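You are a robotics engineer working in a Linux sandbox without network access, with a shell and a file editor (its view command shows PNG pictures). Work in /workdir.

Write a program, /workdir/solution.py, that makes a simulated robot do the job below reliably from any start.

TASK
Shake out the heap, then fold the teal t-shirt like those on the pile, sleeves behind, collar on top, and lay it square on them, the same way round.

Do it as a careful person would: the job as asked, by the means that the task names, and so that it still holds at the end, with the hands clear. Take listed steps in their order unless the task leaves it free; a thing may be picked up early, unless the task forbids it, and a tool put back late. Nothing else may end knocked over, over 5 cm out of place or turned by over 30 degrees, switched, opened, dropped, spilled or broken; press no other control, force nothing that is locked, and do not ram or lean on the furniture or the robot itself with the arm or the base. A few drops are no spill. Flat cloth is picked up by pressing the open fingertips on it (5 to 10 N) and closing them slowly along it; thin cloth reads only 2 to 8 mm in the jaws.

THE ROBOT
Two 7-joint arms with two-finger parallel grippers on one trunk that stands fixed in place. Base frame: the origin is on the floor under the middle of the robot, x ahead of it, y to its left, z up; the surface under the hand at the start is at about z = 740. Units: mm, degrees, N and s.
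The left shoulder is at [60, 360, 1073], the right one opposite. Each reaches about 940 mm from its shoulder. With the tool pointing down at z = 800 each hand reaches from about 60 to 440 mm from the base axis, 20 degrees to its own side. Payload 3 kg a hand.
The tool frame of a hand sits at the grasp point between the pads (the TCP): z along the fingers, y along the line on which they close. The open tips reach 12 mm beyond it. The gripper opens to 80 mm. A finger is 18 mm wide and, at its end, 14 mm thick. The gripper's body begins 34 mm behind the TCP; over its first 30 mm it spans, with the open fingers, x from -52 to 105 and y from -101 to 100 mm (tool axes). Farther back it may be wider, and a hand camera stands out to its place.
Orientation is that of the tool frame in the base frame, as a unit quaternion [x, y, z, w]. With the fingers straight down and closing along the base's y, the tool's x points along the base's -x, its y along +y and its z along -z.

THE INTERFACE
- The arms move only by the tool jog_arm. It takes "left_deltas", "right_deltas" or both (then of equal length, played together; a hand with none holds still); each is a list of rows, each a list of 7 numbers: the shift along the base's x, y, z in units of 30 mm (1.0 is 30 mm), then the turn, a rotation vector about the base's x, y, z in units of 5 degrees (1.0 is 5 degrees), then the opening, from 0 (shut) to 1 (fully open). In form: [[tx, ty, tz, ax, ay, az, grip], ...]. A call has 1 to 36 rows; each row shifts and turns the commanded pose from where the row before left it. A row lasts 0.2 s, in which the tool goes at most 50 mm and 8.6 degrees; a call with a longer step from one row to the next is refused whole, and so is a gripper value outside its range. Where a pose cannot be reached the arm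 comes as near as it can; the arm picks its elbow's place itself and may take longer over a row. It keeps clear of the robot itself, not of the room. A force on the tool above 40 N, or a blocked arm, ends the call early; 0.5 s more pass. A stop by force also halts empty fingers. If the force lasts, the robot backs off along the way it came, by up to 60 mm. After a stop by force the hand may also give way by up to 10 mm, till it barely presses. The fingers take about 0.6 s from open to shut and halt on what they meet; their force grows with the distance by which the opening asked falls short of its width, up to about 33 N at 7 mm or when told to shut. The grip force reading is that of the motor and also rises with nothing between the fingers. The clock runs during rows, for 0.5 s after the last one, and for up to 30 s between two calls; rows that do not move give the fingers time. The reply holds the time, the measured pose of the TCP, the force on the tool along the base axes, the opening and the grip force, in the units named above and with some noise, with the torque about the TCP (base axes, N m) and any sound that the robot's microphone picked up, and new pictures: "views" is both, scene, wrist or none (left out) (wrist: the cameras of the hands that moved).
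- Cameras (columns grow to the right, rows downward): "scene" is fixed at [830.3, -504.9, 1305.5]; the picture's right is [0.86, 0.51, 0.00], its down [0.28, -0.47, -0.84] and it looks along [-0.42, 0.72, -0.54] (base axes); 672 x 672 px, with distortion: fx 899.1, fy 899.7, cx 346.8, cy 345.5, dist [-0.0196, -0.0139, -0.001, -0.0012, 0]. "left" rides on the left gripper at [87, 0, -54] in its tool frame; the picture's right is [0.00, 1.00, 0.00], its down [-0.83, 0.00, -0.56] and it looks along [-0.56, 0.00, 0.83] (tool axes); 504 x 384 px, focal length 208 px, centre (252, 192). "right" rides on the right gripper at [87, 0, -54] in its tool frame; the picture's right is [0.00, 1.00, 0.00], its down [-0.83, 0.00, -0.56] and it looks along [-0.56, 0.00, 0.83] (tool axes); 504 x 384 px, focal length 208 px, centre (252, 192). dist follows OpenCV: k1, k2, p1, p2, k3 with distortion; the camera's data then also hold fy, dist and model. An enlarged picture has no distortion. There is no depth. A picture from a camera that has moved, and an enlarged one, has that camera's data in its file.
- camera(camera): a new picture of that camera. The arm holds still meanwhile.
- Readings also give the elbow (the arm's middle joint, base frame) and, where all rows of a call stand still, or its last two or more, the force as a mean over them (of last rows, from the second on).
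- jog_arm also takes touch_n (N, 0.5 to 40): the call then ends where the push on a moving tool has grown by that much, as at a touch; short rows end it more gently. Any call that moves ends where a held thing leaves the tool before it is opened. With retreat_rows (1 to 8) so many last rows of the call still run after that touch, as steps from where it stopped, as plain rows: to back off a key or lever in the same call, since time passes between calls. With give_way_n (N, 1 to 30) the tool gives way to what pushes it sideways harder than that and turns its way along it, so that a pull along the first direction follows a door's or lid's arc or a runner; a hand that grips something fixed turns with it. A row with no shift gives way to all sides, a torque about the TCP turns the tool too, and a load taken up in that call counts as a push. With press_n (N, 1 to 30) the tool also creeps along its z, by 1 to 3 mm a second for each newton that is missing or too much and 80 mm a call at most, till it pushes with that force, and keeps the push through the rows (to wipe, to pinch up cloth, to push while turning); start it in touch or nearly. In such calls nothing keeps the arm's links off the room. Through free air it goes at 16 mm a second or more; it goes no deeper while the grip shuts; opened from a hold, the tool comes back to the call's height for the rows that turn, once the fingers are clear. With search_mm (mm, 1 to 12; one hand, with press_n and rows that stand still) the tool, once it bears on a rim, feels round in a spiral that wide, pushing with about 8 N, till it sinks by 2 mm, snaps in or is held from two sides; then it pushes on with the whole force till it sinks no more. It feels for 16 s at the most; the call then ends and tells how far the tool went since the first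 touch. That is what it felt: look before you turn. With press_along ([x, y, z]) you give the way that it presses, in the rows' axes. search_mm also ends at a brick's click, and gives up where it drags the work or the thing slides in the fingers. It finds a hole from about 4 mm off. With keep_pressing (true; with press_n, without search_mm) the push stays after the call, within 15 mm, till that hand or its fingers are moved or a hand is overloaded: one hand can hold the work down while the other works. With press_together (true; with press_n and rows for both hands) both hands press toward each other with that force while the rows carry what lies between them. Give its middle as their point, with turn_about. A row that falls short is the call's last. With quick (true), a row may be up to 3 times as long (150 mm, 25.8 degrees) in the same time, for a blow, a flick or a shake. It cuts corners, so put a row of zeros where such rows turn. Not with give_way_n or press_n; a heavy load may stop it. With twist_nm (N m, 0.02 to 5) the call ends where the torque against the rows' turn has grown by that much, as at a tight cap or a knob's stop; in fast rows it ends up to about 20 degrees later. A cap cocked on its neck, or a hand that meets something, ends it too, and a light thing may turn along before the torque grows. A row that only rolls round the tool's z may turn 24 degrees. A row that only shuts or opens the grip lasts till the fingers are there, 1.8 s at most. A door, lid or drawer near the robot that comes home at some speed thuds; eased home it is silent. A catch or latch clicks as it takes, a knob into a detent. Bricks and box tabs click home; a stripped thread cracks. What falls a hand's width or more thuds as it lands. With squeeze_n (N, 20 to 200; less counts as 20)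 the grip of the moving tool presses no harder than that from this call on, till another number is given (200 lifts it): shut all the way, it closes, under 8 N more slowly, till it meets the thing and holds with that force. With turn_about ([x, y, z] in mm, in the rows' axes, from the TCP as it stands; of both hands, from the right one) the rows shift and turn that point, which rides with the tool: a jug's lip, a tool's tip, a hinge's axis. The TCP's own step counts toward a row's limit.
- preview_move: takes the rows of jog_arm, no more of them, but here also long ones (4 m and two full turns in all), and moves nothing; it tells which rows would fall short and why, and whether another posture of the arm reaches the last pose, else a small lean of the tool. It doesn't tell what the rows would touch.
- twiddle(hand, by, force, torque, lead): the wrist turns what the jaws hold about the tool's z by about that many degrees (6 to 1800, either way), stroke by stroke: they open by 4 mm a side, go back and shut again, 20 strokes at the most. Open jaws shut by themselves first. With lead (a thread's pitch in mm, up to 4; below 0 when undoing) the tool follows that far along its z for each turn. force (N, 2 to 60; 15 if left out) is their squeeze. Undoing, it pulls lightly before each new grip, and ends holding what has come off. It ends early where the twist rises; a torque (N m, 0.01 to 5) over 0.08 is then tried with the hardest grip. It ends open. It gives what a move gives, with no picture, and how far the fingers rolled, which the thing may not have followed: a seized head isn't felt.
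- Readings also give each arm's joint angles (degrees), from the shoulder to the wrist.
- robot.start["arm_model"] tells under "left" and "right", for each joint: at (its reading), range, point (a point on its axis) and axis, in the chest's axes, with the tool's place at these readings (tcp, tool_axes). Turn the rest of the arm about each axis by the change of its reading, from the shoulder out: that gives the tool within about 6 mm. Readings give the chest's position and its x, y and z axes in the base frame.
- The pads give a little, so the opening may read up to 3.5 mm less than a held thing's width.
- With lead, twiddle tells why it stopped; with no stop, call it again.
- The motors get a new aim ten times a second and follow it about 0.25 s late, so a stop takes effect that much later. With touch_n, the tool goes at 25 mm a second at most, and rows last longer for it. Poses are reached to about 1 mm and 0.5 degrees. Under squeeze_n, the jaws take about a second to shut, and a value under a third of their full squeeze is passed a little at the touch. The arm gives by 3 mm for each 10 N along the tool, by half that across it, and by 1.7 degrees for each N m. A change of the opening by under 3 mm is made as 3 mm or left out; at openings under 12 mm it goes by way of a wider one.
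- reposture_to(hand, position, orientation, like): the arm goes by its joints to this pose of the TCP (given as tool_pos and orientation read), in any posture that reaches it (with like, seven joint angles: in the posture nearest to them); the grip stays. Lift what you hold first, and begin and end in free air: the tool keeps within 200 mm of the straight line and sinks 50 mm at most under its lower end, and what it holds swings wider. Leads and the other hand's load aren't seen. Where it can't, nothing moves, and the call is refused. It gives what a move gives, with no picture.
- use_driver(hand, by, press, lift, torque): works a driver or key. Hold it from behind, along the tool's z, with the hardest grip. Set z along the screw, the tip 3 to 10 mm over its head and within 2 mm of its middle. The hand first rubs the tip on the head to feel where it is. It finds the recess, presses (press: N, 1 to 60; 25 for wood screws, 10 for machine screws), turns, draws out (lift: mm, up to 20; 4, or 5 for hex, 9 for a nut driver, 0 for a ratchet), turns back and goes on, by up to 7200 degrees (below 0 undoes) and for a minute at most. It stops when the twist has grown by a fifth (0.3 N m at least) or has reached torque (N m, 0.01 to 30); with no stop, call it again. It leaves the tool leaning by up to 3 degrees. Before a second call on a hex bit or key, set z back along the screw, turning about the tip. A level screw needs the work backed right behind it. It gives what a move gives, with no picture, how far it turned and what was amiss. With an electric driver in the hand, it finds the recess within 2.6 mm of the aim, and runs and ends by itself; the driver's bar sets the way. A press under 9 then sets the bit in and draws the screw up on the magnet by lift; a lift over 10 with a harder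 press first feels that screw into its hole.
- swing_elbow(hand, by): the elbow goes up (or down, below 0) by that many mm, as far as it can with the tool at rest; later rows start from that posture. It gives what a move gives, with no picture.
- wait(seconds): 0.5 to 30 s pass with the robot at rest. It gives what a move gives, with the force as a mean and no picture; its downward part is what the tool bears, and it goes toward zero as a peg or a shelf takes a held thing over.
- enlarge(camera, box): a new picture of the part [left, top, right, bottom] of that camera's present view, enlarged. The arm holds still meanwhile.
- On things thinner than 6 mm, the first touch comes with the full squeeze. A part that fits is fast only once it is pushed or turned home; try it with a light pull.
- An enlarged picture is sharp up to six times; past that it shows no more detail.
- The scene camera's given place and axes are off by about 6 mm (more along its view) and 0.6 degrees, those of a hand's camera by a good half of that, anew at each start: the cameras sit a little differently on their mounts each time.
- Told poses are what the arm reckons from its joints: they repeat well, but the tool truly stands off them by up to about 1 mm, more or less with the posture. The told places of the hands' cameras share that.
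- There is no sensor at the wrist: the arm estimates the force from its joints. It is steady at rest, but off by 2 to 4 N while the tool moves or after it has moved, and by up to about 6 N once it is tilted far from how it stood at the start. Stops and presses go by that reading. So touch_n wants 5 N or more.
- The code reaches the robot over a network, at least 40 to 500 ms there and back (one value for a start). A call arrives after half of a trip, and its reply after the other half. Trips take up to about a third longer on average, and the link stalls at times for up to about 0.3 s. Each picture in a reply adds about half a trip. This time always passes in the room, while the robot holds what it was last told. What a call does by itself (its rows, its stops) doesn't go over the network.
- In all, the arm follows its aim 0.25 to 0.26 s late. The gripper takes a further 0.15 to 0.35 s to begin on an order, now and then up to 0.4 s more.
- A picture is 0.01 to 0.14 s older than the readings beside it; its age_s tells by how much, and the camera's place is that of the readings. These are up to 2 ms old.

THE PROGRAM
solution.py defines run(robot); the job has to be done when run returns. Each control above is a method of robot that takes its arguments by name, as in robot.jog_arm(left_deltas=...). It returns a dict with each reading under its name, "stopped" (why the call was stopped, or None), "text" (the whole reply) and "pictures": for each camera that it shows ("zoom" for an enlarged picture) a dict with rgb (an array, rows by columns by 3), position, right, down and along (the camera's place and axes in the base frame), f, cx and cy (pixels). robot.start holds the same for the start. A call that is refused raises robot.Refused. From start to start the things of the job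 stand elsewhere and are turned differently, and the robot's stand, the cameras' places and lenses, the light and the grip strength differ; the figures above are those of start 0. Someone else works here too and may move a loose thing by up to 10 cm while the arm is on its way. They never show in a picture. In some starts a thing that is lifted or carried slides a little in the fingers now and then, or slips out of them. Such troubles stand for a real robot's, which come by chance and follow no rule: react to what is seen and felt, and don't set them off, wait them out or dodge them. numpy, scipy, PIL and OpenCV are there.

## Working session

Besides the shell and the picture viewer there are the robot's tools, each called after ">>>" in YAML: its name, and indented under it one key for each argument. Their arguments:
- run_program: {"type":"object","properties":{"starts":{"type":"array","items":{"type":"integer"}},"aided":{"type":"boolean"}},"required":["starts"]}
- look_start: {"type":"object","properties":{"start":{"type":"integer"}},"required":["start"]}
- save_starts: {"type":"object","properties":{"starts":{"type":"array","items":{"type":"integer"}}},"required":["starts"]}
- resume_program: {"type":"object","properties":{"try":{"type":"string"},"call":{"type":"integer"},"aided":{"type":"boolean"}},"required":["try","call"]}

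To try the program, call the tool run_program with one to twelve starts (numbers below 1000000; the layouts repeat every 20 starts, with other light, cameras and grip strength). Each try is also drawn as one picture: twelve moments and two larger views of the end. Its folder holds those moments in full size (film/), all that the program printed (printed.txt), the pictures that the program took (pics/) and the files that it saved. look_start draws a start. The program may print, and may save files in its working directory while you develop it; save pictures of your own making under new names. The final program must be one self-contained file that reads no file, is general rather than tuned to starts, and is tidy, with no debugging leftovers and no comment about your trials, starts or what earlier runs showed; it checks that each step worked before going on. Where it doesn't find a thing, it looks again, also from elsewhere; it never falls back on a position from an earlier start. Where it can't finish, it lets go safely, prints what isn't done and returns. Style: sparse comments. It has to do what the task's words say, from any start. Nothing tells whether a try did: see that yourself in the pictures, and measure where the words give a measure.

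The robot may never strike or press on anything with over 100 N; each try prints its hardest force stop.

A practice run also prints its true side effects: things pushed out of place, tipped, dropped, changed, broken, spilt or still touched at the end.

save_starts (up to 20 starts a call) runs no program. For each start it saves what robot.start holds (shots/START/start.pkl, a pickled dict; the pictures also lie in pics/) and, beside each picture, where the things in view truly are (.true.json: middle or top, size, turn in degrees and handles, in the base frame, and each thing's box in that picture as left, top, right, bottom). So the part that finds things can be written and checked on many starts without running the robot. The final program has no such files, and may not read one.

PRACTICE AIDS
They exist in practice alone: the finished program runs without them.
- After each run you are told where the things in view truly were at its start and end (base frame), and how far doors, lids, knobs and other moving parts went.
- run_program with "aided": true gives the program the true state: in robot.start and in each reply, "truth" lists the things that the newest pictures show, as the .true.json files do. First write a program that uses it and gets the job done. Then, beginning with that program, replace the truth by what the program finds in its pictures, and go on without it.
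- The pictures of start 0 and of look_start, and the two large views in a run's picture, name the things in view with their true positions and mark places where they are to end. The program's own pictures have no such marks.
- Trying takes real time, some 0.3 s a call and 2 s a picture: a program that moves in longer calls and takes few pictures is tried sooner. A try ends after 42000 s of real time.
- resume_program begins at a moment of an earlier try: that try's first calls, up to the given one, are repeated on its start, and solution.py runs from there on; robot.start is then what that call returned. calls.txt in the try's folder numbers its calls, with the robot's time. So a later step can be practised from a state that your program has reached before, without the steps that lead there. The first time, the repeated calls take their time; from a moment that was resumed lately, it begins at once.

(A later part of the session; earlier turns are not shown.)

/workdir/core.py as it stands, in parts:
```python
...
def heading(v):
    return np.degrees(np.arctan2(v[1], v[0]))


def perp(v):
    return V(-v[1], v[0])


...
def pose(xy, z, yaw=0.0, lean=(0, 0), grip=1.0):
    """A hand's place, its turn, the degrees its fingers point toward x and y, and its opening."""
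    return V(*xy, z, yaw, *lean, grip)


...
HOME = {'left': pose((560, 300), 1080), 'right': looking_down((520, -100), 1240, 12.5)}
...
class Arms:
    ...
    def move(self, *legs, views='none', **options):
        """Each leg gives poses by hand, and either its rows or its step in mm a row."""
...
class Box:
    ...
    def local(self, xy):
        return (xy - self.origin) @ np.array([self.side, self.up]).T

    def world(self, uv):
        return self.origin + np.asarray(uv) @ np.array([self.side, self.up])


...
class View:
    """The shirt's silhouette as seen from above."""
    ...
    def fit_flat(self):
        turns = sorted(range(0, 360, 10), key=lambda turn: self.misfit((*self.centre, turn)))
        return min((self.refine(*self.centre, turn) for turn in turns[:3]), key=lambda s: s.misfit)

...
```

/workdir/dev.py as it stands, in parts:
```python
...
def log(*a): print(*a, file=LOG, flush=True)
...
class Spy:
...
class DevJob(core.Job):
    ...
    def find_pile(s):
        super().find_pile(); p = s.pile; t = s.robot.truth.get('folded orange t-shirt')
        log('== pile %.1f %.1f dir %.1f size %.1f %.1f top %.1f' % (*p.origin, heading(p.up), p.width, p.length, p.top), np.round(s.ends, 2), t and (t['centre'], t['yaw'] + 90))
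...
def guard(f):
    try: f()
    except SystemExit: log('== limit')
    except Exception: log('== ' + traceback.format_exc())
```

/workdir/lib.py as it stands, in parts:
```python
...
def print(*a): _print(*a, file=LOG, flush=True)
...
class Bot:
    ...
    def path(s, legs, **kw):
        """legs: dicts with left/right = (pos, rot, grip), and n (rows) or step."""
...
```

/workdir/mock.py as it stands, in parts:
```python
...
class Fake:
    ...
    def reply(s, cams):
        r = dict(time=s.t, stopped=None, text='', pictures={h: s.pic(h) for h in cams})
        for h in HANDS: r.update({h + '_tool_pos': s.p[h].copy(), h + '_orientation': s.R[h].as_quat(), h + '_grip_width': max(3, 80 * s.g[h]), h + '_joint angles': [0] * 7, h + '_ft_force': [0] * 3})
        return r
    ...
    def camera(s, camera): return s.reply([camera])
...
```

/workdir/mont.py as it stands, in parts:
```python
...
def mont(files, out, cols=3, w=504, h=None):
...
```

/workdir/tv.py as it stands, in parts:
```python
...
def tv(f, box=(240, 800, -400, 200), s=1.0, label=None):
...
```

View /workdir/pics/m.png

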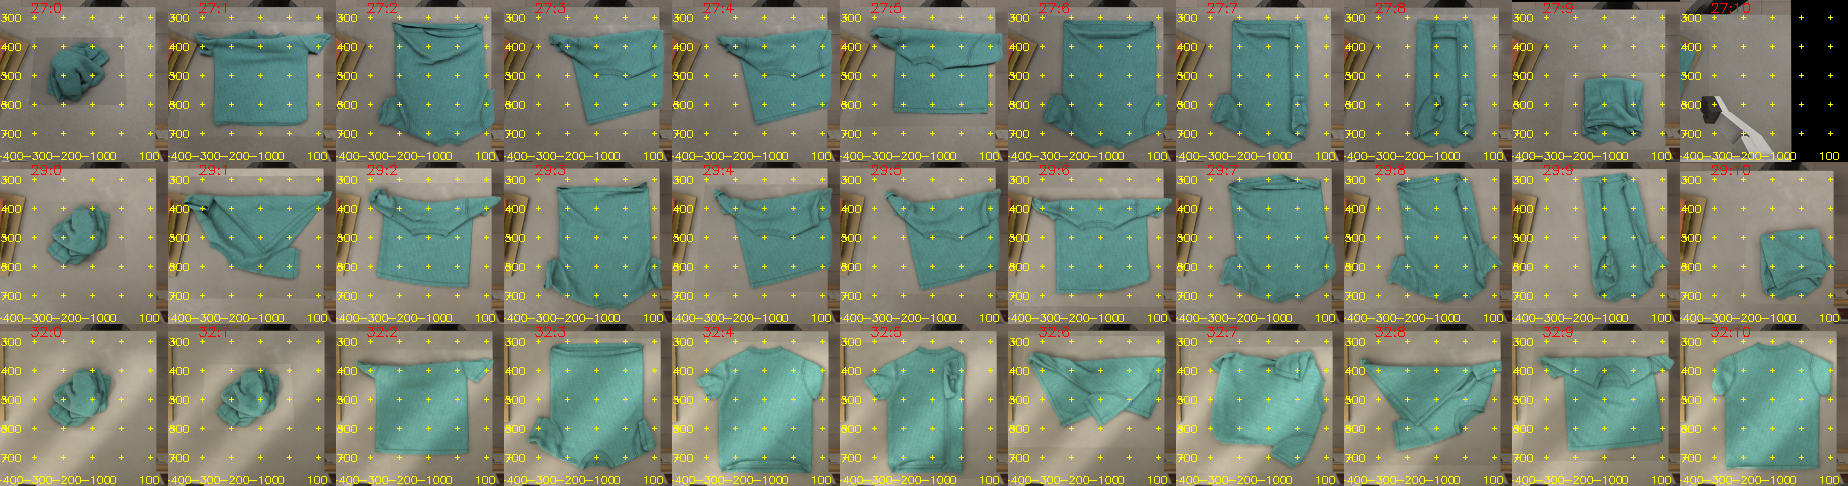

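```bash
cd /workdir && cat > solution.py <<'EOF'
import sys; sys.path.insert(0, '/workdir')
from dev import *
def run(robot):
    j = DevJob(Spy(robot)); a = j.arms
    def truth():
        r = j.robot.camera(camera='right')
        log('== truth', [(t['name'][:10], t['centre'], t.get('yaw')) for t in r['truth'] if 'fold' in t['name'] or 'board' in t['name']])
    def push(way, by, z):
        p = j.pile; d = way * perp(p.up)
        def at(s, z): return {'right': pose(p.origin + d * (s - p.width / 2 - 40), z, heading(d) + 180 * (-1 if way > 0 else 1), 38 * d)}
        a.move(at(-30, 900), at(-30, 790), dict(at(-30, z), step=8)); truth()
        a.move(dict(at(by, z), step=10), touch_n=20); truth()
        log('F', a.reply['right_ft_force'])
        a.move(at(by - 25, z + 8), at(by - 25, 950)); truth()
    def f():
        a.move({'left': HOME['left']})
        j.find_pile()
        push(1, 120, 759)
        j.find_pile()
        push(-1, 120, 759)
        j.find_pile()
    guard(f)
EOF
```

```text
(no output)
```

>>> run_program:
  starts: [8]
  aided: true

```text
start 8: the program ran to its end; ended at 53 s after 34 calls; force stops 0; side effects: none; picture: runs/022_start8/film.png
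truly, at the start (base frame, mm): teal t-shirt middle [493.0, -141.0, 772.0], its own corners (two of the hem, then the upper outer ends) [[414.0, -145.0, 741.0], [486.0, -137.0, 741.0], [542.0, -239.0, 741.0], [438.0, -64.0, 741.0]], the middle of its top edge [577.0, -163.0, 745.0], 20% lying open
truly, at the end (base frame, mm): teal t-shirt middle [493.0, -141.0, 772.0], its own corners (two of the hem, then the upper outer ends) [[414.0, -145.0, 741.0], [486.0, -137.0, 741.0], [542.0, -239.0, 741.0], [438.0, -64.0, 741.0]], the middle of its top edge [577.0, -163.0, 745.0], 20% lying open; folded orange t-shirt middle [459.0, -607.0, 779.0], turned -76.0 degrees; folded yellow t-shirt middle [463.0, -599.0, 758.0], turned -79.0 degrees; beige laundry board middle [463.0, -601.0, 744.0], turned -77.0 degrees
```

```bash
cd /workdir; grep -v 'find_pile\|came' runs/022_start8/log.txt | cut -c1-260
```

```text
1  jog_ t=1(1) |560 301 1081 F1 w80.0 q-2,126 |636 -216 1053 F1 w80.0 q5,110
== pile 438.3 -603.3 dir 7.8 size 188.5 227.7 top 787.1 [0.14 0.97] ([447.0, -603.0, 779.0], 7.0)
9  jog_ t=13(3) |560 300 1080 F0 w80.0 q-2,126 |460 -766 758 F2 w80.0 q-19,89
== truth [('folded ora', [447.0, -603.0, 779.0], -83.0), ('beige laun', [451.0, -598.0, 744.0], -85.0), ('folded yel', [451.0, -597.0, 758.0], -86.0)]
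11  jog_ t=20(7) |560 300 1080 F1 w80.0 q-2,126 |441 -618 759 F5 w80.0 q-16,120
== truth [('folded ora', [428.0, -497.0, 779.0], -80.0), ('folded yel', [432.0, -490.0, 758.0], -83.0), ('beige laun', [432.0, -492.0, 744.0], -82.0)]
F [-1.4, -2.7, 3.9]
13  jog_ t=23(2) |560 300 1080 F1 w80.0 q-2,126 |444 -641 949 F2 w80.0 q-22,118
== truth [('folded ora', [428.0, -497.0, 779.0], -80.0), ('folded yel', [432.0, -490.0, 758.0], -83.0), ('beige laun', [432.0, -492.0, 744.0], -82.0)]
== pile 419.5 -497.0 dir 10.9 size 188.4 228.5 top 785.9 [0.17 0.96] ([428.0, -497.0, 779.0], 10.0)
22  jog_ t=35(4) |560 300 1080 F1 w80.0 q-2,126 |388 -337 758 F3 w80.0 q9,154
== truth [('folded yel', [432.0, -490.0, 758.0], -83.0), ('beige laun', [432.0, -492.0, 744.0], -82.0), ('folded ora', [428.0, -497.0, 779.0], -80.0)]
24  jog_ t=42(8) |560 300 1080 F1 w80.0 q-2,126 |417 -483 760 F8 w80.0 q-5,150
== truth [('folded yel', [463.0, -599.0, 758.0], -79.0), ('beige laun', [463.0, -601.0, 744.0], -77.0), ('folded ora', [459.0, -607.0, 779.0], -76.0)]
F [-0.7, 6.8, 3.3]
26  jog_ t=44(2) |560 300 1080 F1 w80.0 q-2,126 |412 -460 949 F3 w80.0 q-2,163
== truth [('folded ora', [459.0, -607.0, 779.0], -76.0), ('folded yel', [463.0, -599.0, 758.0], -79.0), ('beige laun', [463.0, -601.0, 744.0], -77.0)]
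== pile 450.6 -606.8 dir 15.1 size 188.8 228.7 top 785.4 [0.14 0.95] ([459.0, -607.0, 779.0], 14.0)
```

```bash
cd /workdir && ls runs/022_start8/pics | grep png | tr '\n' ' '; python3 - <<'EOF'
import glob,mont
fs=sorted(glob.glob('runs/022_start8/pics/*_right.png'))
mont.mont([fs[4],fs[5],fs[11]],'pics/m.png',3,504)
EOF
```

```text
000_left.png 000_right.png 000_scene.png 003_right.png 006_right.png 008_right.png 009_zoom.png 012_right.png 015_right.png 017_right.png 020_right.png 022_right.png 024_right.png 025_zoom.png 028_right.png 031_right.png 033_right.png 036_right.png 038_right.png 040_right.png 041_zoom.png 
```

View /workdir/pics/m.png

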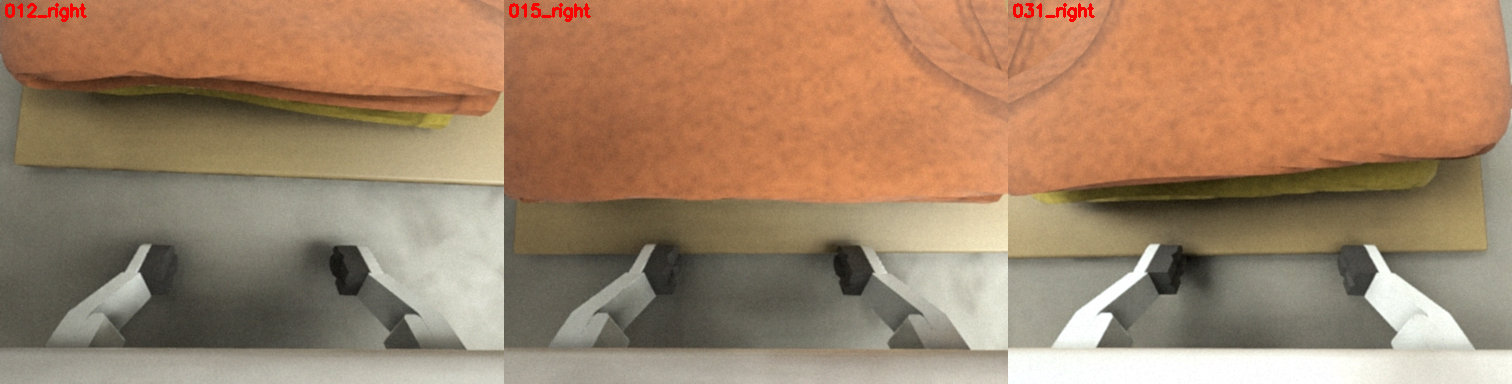

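```bash
cd /workdir && grep -B1 STOPPED runs/021_start20/log.txt | grep -v '^--' | sed 's/stops so far.*//; s/: the force on the tool passed its limit//; s/(the read.*//' | cut -c1-150; ls runs/021_start20/pics | grep png | tr '\n' ' ' | cut -c1-600; python3 - <<'EOF'
import glob,mont,cv2
from tv import *
fs=sorted(glob.glob('runs/021_start20/pics/*_right.png'))
mont.mont([tv('runs/021_start20/top01.png',(300,460,-420,-220),2.5),tv('runs/021_start20/top08.png',(300,460,-420,-220),2.5),fs[7]],'pics/m.png',3,504)
EOF
```

```text
35 spread.pinch jog_ t=77(24) |607 14 756 F2 w39.8 q26,101 |368 -337 756 F2 w40.1 q-1,168
36 spread.pinch jog_ t=81(95) |606 12 755 F3 w10.3 q25,101 |370 -335 752 F3 w11.8 q-1,167 STOPPED stopped in row 5 (right hand) at 56 N 
55 spread.pinch jog_ t=126(28) |609 14 758 F1 w39.8 q25,101 |368 -336 763 F3 w40.1 q3,168 
56 spread.pinch jog_ t=129(61) |610 12 755 F2 w10.1 q25,100 |369 -334 753 F2 w17.0 q4,167 STOPPED stopped in row 5 (right hand) at 40 N 
65 spread.pinch jog_ t=149(27) |612 14 755 F2 w40.1 q25,100 |369 -336 756 F2 w40.1 q5,167 
66 spread.pinch jog_ t=151(31) |612 14 755 F1 w26.9 q25,100 |369 -335 752 F1 w29.0 q5,167 STOPPED stopped in row 2 (right hand) at 56 N 
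75 spread.pinch jog_ t=170(24) |611 14 755 F1 w39.8 q25,100 |368 -336 759 F3 w39.8 q5,167 
76 spread.pinch jog_ t=173(50) |611 13 755 F1 w21.8 q25,100 |370 -334 752 F3 w22.8 q7,166 STOPPED stopped in row 3 (right hand) at 59 N 
85 spread.pinch jog_ t=195(21) |611 14 756 F2 w39.8 q25,100 |368 -336 762 F1 w39.8 q3,165 
86 spread.pinch jog_ t=198(74) |611 12 755 F2 w6.0 q24,100 |369 -334 752 F2 w12.0 q8,164 STOPPED stopped in row 6 (right hand) at 40 N 
95 spread.pinch jog_ t=220(26) |614 14 755 F2 w39.8 q24,99 |367 -335 757 F0 w39.8 q7,163 
96 spread.pinch jog_ t=222(51) |613 12 755 F2 w16.3 q25,99 |368 -334 752 F2 w17.5 q9,163 STOPPED stopped in row 4 (right hand) at 40 N 
106 spread.pinch jog_ t=249(22) |614 13 757 F1 w40.1 q24,99 |367 -335 756 F1 w39.6 q4,168 
107 spread.pinch jog_ t=252(53) |614 12 755 F2 w21.6 q24,99 |367 -334 753 F2 w22.6 q4,168 STOPPED stopped in row 3 (right hand) at 48 N 
000_left.png 000_right.png 000_scene.png 002_right.png 004_right.png 007_right.png 008_zoom.png 010_right.png 011_zoom.png 015_right.png 024_left.png 025_left.png 025_right.png 041_right.png 042_zoom.png 043_left.png 043_right.png 054_right.png 055_zoom.png 057_left.png 057_right.png 068_right.png 069_zoom.png 070_left.png 070_right.png 081_right.png 082_zoom.png 083_left.png 083_right.png 093_right.png 094_zoom.png 095_left.png 095_right.png 105_right.png 106_zoom.png 107_left.png 107_right.png 117_right.png 118_zoom.png 119_left.png 119_right.png 130_right.png 131_zoom.png 132_left.png 132_r
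```

View /workdir/pics/m.png

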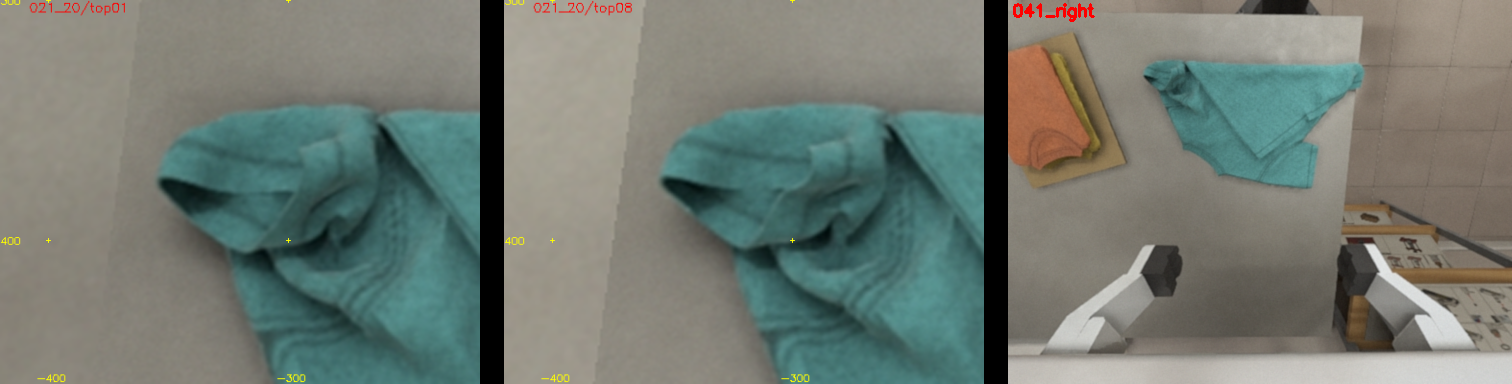

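```bash
cd /workdir && cat > offv.py <<'EOF'
import cv2, numpy as np, core
from core import *
def load(f):
    im = cv2.imread(f)[..., ::-1]; full = np.zeros((800, 1150, 3), np.uint8); full[:, 100:] = im
    old = core.top_view; core.top_view = lambda *a: full
    try: return View(None, 744)
    finally: core.top_view = old
EOF
python3 - <<'EOF'
from offv import *
for s,k in ((21,2),(22,3),(23,3),(24,2),(25,3),(27,2),(27,6),(29,3),(29,7),(32,3),(32,4),(32,10),(34,4),(36,3),(37,3),(21,1),(32,7)):
    v=load(f'runs/021_start{s}/top{k:02d}.png'); f=v.fit_flat(); uv=f.local(v.points)
    hem=uv[(uv[:,1]>35)&(uv[:,1]<45),0]; 
    print(s,k,'%.3f'%f.misfit,'c',f.world((0,220)).round(),'dir %.0f'%heading(f.up),'u',uv[:,0].min().round(),uv[:,0].max().round(),'v',uv[:,1].min().round(),uv[:,1].max().round(),'hemw %.0f'%(np.ptp(hem) if len(hem) else 0))
EOF
sed -n '/def fit_folded/,/^class Pile/p' core.py | tail -32
```

```text
21 2 0.025 c [527. -98.] dir -0 u -216.0 238.0 v -1.0 442.0 hemw 321
22 3 0.035 c [533. -99.] dir 1 u -225.0 236.0 v -1.0 438.0 hemw 317
23 3 0.034 c [ 530. -100.] dir -1 u -241.0 240.0 v -1.0 434.0 hemw 312
24 2 0.032 c [519. -98.] dir -0 u -216.0 227.0 v -0.0 435.0 hemw 319
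25 3 0.031 c [518. -69.] dir -1 u -192.0 221.0 v -2.0 441.0 hemw 316
27 2 0.091 c [531. -58.] dir 3 u -182.0 222.0 v -1.0 433.0 hemw 304
27 6 0.024 c [532. -72.] dir -1 u -201.0 224.0 v -1.0 441.0 hemw 318
29 3 0.071 c [538. -71.] dir 3 u -191.0 217.0 v -3.0 433.0 hemw 314
29 7 0.060 c [505. -58.] dir 7 u -177.0 231.0 v -1.0 438.0 hemw 314
32 3 0.030 c [ 526. -100.] dir 1 u -199.0 243.0 v -0.0 435.0 hemw 321
32 4 0.025 c [532. -98.] dir 180 u -239.0 200.0 v -1.0 437.0 hemw 320
32 10 0.025 c [ 520. -103.] dir 180 u -206.0 208.0 v -3.0 439.0 hemw 321
34 4 0.043 c [ 533. -102.] dir -1 u -209.0 230.0 v -1.0 439.0 hemw 308
36 3 0.025 c [529. -81.] dir 0 u -216.0 241.0 v -1.0 439.0 hemw 316
37 3 0.043 c [530. -97.] dir 1 u -207.0 242.0 v -1.0 439.0 hemw 312
21 1 0.334 c [ 472. -128.] dir -180 u -229.0 246.0 v -0.0 339.0 hemw 321
32 7 0.201 c [511. -94.] dir 83 u -193.0 215.0 v -2.0 412.0 hemw 292
    def fit_folded(self):
        """Tries every fold of the pattern along each long edge of the silhouette."""
        rim = cv2.approxPolyDP(cv2.convexHull(self.points.astype('f')), 14, True)[:, 0].astype(float)
        edges = sorted(zip(rim, np.roll(rim, -1, 0)), key=lambda e: -dist(*e))[:4]
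        inward = [heading(perp(b - a) * np.sign(perp(b - a) @ (self.centre - a))) for a, b in edges]
        cells = (np.moveaxis(np.mgrid[:self.N, :self.N], 0, -1) - self.N / 2) * CELL
        seeds = []
        for fold in [(turn, at) for turn in range(0, 360, 10) for at in range(-200, 21, 20)]:
            whole = Shape(0, 0, 0, *fold).draw(cells[0, 0], self.N)[..., 1]
            if 0.8 < whole.sum() / self.area < 1.3:
                a, b = np.tensordot(whole, cells, 2) / whole.sum()
                for turn in np.array(inward) - fold[0] + 90:
                    seeds.append((*(self.centre - a * along(turn) - b * along(turn + 90)), turn, *fold))
        shapes = [self.refine(*seed) for seed in sorted(seeds, key=self.misfit)[:4]]
        return min(shapes + [Shape(0, 0, 0)], key=lambda s: s.misfit)

    def near(self, point, radius):
        return self.points[dist(self.points, point) < radius]

    def edge(self, point, out, reach=45):
        """Where a line through the point leaves the cloth."""
        d = self.near(point, reach) - point
        d = d[np.abs(d @ perp(out)) < 5]
        if not len(d):
            raise Trouble('no cloth where its edge should be')
        return point + out * (d @ out).max()


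class Pile(Box):
```

```bash
cd /workdir && ls && wc -l core.py dev.py solution.py mock.py && sed -n 1,330p core.py
```

```text
__pycache__
collars.pkl
core.py
core_v0.py
dev.py
fin.py
fit.py
kin.py
lib.py
mock.py
mont.py
offv.py
pics
piles.pkl
runs
sheet.py
shots
solution.py
start0
tcol.py
tcol2.py
tfit.py
tv.py
  844 core.py
   61 dev.py
   22 solution.py
   43 mock.py
  970 total
"""Shake out a heaped teal t-shirt, fold it like those on the pile and lay it on them."""
from contextlib import suppress

import cv2
import numpy as np
from scipy.optimize import minimize
from scipy.spatial.transform import Rotation


def V(*values):
    return np.array(values, float)


def unit(v):
    return v / np.linalg.norm(v)


def along(degrees):
    return V(np.cos(np.radians(degrees)), np.sin(np.radians(degrees)))


def heading(v):
    return np.degrees(np.arctan2(v[1], v[0]))


def perp(v):
    return V(-v[1], v[0])


def wrap(angle, middle, period=360):
    return middle + (angle - middle + period / 2) % period - period / 2


def dist(points, point):
    return np.linalg.norm(points - point, axis=-1)


class Trouble(Exception):
    """A step did not work, so the scene has to be looked at again."""


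# ---------------------------------------------------------------- the workplace and the hands

HANDS = ('left', 'right')
SIGN = {'left': 1, 'right': -1}
TABLE, NEAR_EDGE, LEFT_EDGE = 740.0, 262.0, 115.0
X, Y = V(1, 0), V(0, 1)
DOWN = Rotation.from_quat([0, 1, 0, 0])
CAMERA = V(87, 0, -54)
HULL = np.array([(x, y, z) for x in (-52, 0, 35) for y in range(-101, 102, 20) for z in (-34, -64)]
                + [(x, y, -34) for x in (70, 105) for y in (-25, 0, 25)]
                + [(x, y, 12) for x in (-9, 9) for y in (-38, 0, 38)], float)


def pose(xy, z, yaw=0.0, lean=(0, 0), grip=1.0):
    """A hand's place, its turn, the degrees its fingers point toward x and y, and its opening."""
    return V(*xy, z, yaw, *lean, grip)


def moved(p, by=(0, 0), up=0.0, grip=None):
    return pose(p[:2] + by, p[2] + up, p[3], p[4:6], p[6] if grip is None else grip)


def leaning(lean):
    return Rotation.from_rotvec(np.radians([lean[1], -lean[0], 0]))


def attitude(p):
    return leaning(p[4:6]) * Rotation.from_euler('z', p[3], degrees=True) * DOWN


def hull(p):
    return p[:3] + attitude(p).apply(HULL)


def outward(hand, xy):
    return xy - V(60, 360 * SIGN[hand])


def easy_yaw(hand, xy):
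    """The middle of the wrist's range at this place."""
    return heading(outward(hand, xy)) - 45 * SIGN[hand]


def reaches(hand, p):
    wrist = p[:3] - attitude(p).apply([0, 0, 210])
    return 300 < np.linalg.norm(outward(hand, wrist[:2])) < 780 and abs(p[3] - easy_yaw(hand, p[:2])) < 150


def looking_down(xy, z, tilt=0.0):
    p = pose(xy, z, 0, (tilt - 34, 0))
    p[:3] -= attitude(p).apply(CAMERA)
    return p


HOME = {'left': pose((560, 300), 1080), 'right': looking_down((520, -100), 1240, 12.5)}
HOME_JOINTS = {'left': [7, -2, 0, 118, 0, 60, 7], 'right': [22, 18, 0, 80, 8, 96, 24]}


class Arms:
    def __init__(self, robot):
        self.robot = robot
        self.at = {h: pose((0, 0), 0, grip=float(robot.start[h + '_grip_width'] > 20)) for h in HANDS}
        self.note(robot.start)

    def note(self, reply):
        self.reply = reply
        for h in HANDS:
            x, y, z = reply[h + '_tool_pos']
            turn = Rotation.from_quat(reply[h + '_orientation'])
            fingers = turn.apply([0, 0, 1])
            lean = fingers[:2] / (np.linalg.norm(fingers[:2]) + 1e-9) * np.degrees(np.arccos(min(1, -fingers[2])))
            yaw = np.degrees((leaning(lean).inv() * turn * DOWN.inv()).as_rotvec()[2])
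            self.at[h] = pose((x, y), z, wrap(yaw, easy_yaw(h, V(x, y))), lean, self.at[h][6])

    def holds(self, hand):
        return self.at[hand][6] == 0 and self.reply[hand + '_grip_width'] > 0.6

    def move(self, *legs, views='none', **options):
        """Each leg gives poses by hand, and either its rows or its step in mm a row."""
        hands = [h for h in HANDS if any(h in leg for leg in legs)]
        track = [{h: self.at[h] for h in hands}]
        for leg in legs:
            start = track[-1]
            change = {h: leg.get(h, start[h]) - start[h] for h in hands}
            count = leg.get('rows') or int(np.ceil(max(1, *(
                max(np.linalg.norm(d[:3]) / leg.get('step', 45), np.linalg.norm(d[3:6]) / 8) for d in change.values()))))
            track += [{h: start[h] + change[h] * ((k + 1) / count) for h in hands} for k in range(count)]
        for first in range(0, len(track) - 1, 36):
            part = track[first:first + 37]
            rows = {h + '_deltas': [
                [*((b[h] - a[h])[:3] / 30).tolist(),
                 *(np.degrees((attitude(b[h]) * attitude(a[h]).inv()).as_rotvec()) / 5).tolist(),
                 float(np.clip(b[h][6], 0, 1))] for a, b in zip(part, part[1:])] for h in hands}
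            carrying = [h for h in hands if self.holds(h) and all(p[h][6] == 0 for p in part)]
            try:
                reply = self.robot.jog_arm(views=views if part[-1] is track[-1] else 'none', **rows, **options)
            except self.robot.Refused as refusal:
                raise Trouble(f'move refused: {refusal}')
            for h in hands:
                self.at[h] = part[-1][h]
            self.note(reply)
            if reply['stopped']:
                raise Trouble(f"move stopped: {reply['stopped']}")
            for h in hands:
                miss = (self.at[h] - part[-1][h])[:2 if 'press_n' in options else 3]
                if np.linalg.norm(miss) > 14:
                    raise Trouble(f'the {h} hand fell short')
            for h in carrying:
                if not self.holds(h):
                    raise Trouble(f'the cloth slipped from the {h} hand')
        return reply

    def reposture(self, hand):
        p = HOME[hand]
        try:
            self.note(self.robot.reposture_to(hand=hand, position=p[:3].tolist(), like=HOME_JOINTS[hand],
                                              orientation=attitude(p).as_quat().tolist()))
        except self.robot.Refused:
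            pass

    def home(self):
        with suppress(Trouble):
            self.move(HOME)
        for h in HANDS:
            if abs(self.reply[h + '_joint angles'][2]) > 22 or dist(self.at[h][:4], HOME[h][:4]) > 20:
                self.reposture(h)

    def shake(self, hands, stroke):
        top = {h: self.at[h] for h in hands}
        low = {h: moved(p, up=-stroke) for h, p in top.items()}
        self.move(*[dict(leg, rows=1) for leg in (low, top) * 2], quick=True)


# ---------------------------------------------------------------- pictures

CORNER = V(200, -900)  # top views have a pixel a millimetre, rows along x and columns along y
GRID = np.moveaxis(np.mgrid[:800, :1150], 0, -1) + CORNER
ON_TABLE = (GRID[..., 0] > NEAR_EDGE - 25) & (GRID[..., 1] < LEFT_EDGE + 45)


def project(picture, xy, z):
    d = np.concatenate([xy, np.full(xy.shape[:-1] + (1,), z)], -1) - picture['position']
    depth = np.maximum(d @ picture['along'], 1)
    return (picture['cx'] + picture['f'] * (d @ picture['right']) / depth,
            picture['cy'] + picture['f'] * (d @ picture['down']) / depth)


def top_view(picture, z, grid=GRID):
    u, v = project(picture, grid, z)
    return cv2.remap(picture['rgb'], u.astype('f'), v.astype('f'), cv2.INTER_CUBIC)


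def teal(rgb):
    r, g, b = np.moveaxis(cv2.GaussianBlur(rgb.astype('f'), (0, 0), 0.8), -1, 0)
    return (g - r > 0.17 * (g + 8)) & (b - r > 0.08 * (g + 8))


def largest(mask):
    """The largest patch of a mask, with its holes filled."""
    mask = cv2.morphologyEx(mask.astype(np.uint8), cv2.MORPH_OPEN, np.ones((3, 3), np.uint8))
    rims = cv2.findContours(mask, cv2.RETR_EXTERNAL, cv2.CHAIN_APPROX_NONE)[0]
    patch = np.zeros_like(mask)
    if rims:
        cv2.fillPoly(patch, [max(rims, key=cv2.contourArea)], 1)
    return patch > 0


def chroma(rgb):
    logs = np.log(cv2.GaussianBlur(rgb.astype('f'), (0, 0), 1.5) + 8)
    return np.dstack([logs[..., 0] - logs[..., 1], (logs[..., 2] - logs[..., 1]) / 2])


def top_of_pile(rgb):
    """The patch that has the colour of the middle of the largest other thing on the table."""
    seen = (GRID[..., 0] > NEAR_EDGE + 10) & (GRID[..., 1] < LEFT_EDGE - 10) & (rgb.max(2) > 25) & ~teal(rgb)
    colour = chroma(rgb)
    thing = largest(seen & (dist(colour, np.median(colour[seen], 0)) > 0.2))
    if thing.sum() < 15000:
        return np.zeros_like(thing)
    depth = cv2.distanceTransform(thing.astype(np.uint8), cv2.DIST_L2, 3)
    return largest(seen & (dist(colour, np.median(colour[depth > 0.7 * depth.max()], 0)) < 0.17))


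def neckline(picture, z, collar, up):
    """How clearly the deep front neckline shows below this point."""
    v, u = np.mgrid[40:-120:-1, -110:111]
    patch = top_view(picture, z, collar + u[..., None] * perp(up) + v[..., None] * up)
    grey = np.log(patch.astype('f').sum(2) + 10)
    dark = np.clip(cv2.GaussianBlur(grey, (0, 0), 4) - cv2.GaussianBlur(grey, (0, 0), 1.2), -0.04, 0.04)
    t = np.linspace(-0.92, 0.92, 100)
    best = 0.0
    for turn in range(-18, 19, 6):
        for width, depth in ((52, 52), (58, 46), (58, 54), (64, 48)):
            arc = np.outer(width * t, along(turn)) + np.outer(depth * np.abs(t) ** 2.3 - 65, along(turn + 90))
            around = np.array([dark[i - 24:i + 25, j - 24:j + 25] for i, j in np.int32(np.c_[40.5 - arc[:, 1], 110.5 + arc[:, 0]])])
            best = max(best, around.reshape(5, 20, 49, 49).mean(1).min(0).max() / 0.04)
    return best


class Box:
    """A frame on the table: u runs across a shirt and v toward its collar."""

    def __init__(self, origin, up):
        self.origin, self.up, self.side = origin, up, -perp(up)

    def local(self, xy):
        return (xy - self.origin) @ np.array([self.side, self.up]).T

    def world(self, uv):
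        return self.origin + np.asarray(uv) @ np.array([self.side, self.up])


def rectangle(points, toward):
    """The frame, width and length of an oblong patch; v is the axis nearest to toward."""
    box = Box(points.mean(0), toward)
    for _ in range(3):
        u, v = box.local(points).T
        stations = np.linspace(*np.percentile(v, [14, 80]), 12)
        edges = np.array([(u[near].min(), u[near].max()) for near in np.abs(v - stations[:, None]) < 4])
        slope, offset = np.polyfit(stations, edges.mean(1), 1)
        box = Box(box.world((offset, sum(np.percentile(v, [0.2, 99.8])) / 2)), unit(box.up + slope * box.side))
    return box, float(np.median(np.diff(edges))), float(np.ptp(np.percentile(v, [0.2, 99.8])))


# ---------------------------------------------------------------- the shirt's outline

HEM, ARMPIT, SHOULDER, COLLAR = V(159, 0), V(163, 256), V(138, 396), V(53, 440)
CUFF = V(195, 239), V(246, 324)
CELL = 5.0


def draw_pattern():
    """Layers: the body, the body with its sleeves, and where loose sleeves may lie."""
    half = [HEM, ARMPIT, SHOULDER, V(62, 428), COLLAR, V(0, 427)]
    layers = np.zeros((3, 600, 700), np.uint8)
    for s in (1, -1):
        for layer, outline in ((0, half + [V(0, 0)]), (1, half + [V(0, 0)]), (1, [ARMPIT, *CUFF, SHOULDER])):
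            cv2.fillPoly(layers[layer], [np.int32(np.array(outline) * (s, 1) + (350, 80))], 1)
        cv2.circle(layers[2], (350 + s * 185, 390), 95, 1, -1)
    return cv2.resize(np.dstack(layers).astype('f'), None, fx=1 / CELL, fy=1 / CELL, interpolation=cv2.INTER_AREA)


PATTERN = draw_pattern()


class Shape(Box):
    """The pattern lying on the table, with at most one straight fold."""

    def __init__(self, x, y, turn, fold_turn=90.0, fold_at=-500.0):
        super().__init__(V(x, y) - 220 * along(turn), along(turn))
        self.normal = along(fold_turn)
        self.offset = fold_at + 220 * self.normal[1]
        self.misfit = np.inf

    def depth(self, uv):
        return uv @ self.normal - self.offset

    def mirrored(self, uv):
        return uv - 2 * self.depth(uv) * self.normal

    def place(self, uv):
        return self.world(uv if self.depth(uv) > 0 else self.mirrored(uv))

    def is_bare(self, uv):
        """Whether the other side of the fold leaves this point of the pattern free."""
        column, row = np.int32((self.mirrored(uv) + (350, 80)) / CELL)
        return not (0 <= row < PATTERN.shape[0] and 0 <= column < PATTERN.shape[1] and PATTERN[row, column, 0] > 0.5)

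    def draw(self, corner, n):
        axes, shift = np.array([self.side, self.up])[:, ::-1] * CELL, self.local(corner)
        flip = np.eye(2) - 2 * np.outer(self.normal, self.normal)
        parts = [cv2.warpAffine(PATTERN, np.c_[a, t + (348, 78)] / CELL, (n, n), flags=cv2.INTER_LINEAR | cv2.WARP_INVERSE_MAP)
                 for a, t in ((axes, shift), (flip @ axes, self.mirrored(shift)))]
        gx, gy, base = np.float32([*(self.normal @ axes), self.depth(shift)]) / CELL
        k = np.arange(n, dtype='f')
        return np.maximum(*parts) * np.clip(gx * k + gy * k[:, None] + base + 0.5, 0, 1)[..., None]


class View:
    """The shirt's silhouette as seen from above."""
    N = 128

    def __init__(self, picture, z):
        self.picture, self.z = picture, z
        self.mask = largest(teal(top_view(picture, z)) & ON_TABLE)
        self.points = GRID[self.mask]
        if len(self.points) < 4000:
            raise Trouble('the shirt is not in sight')
        self.centre = self.points.mean(0)
```

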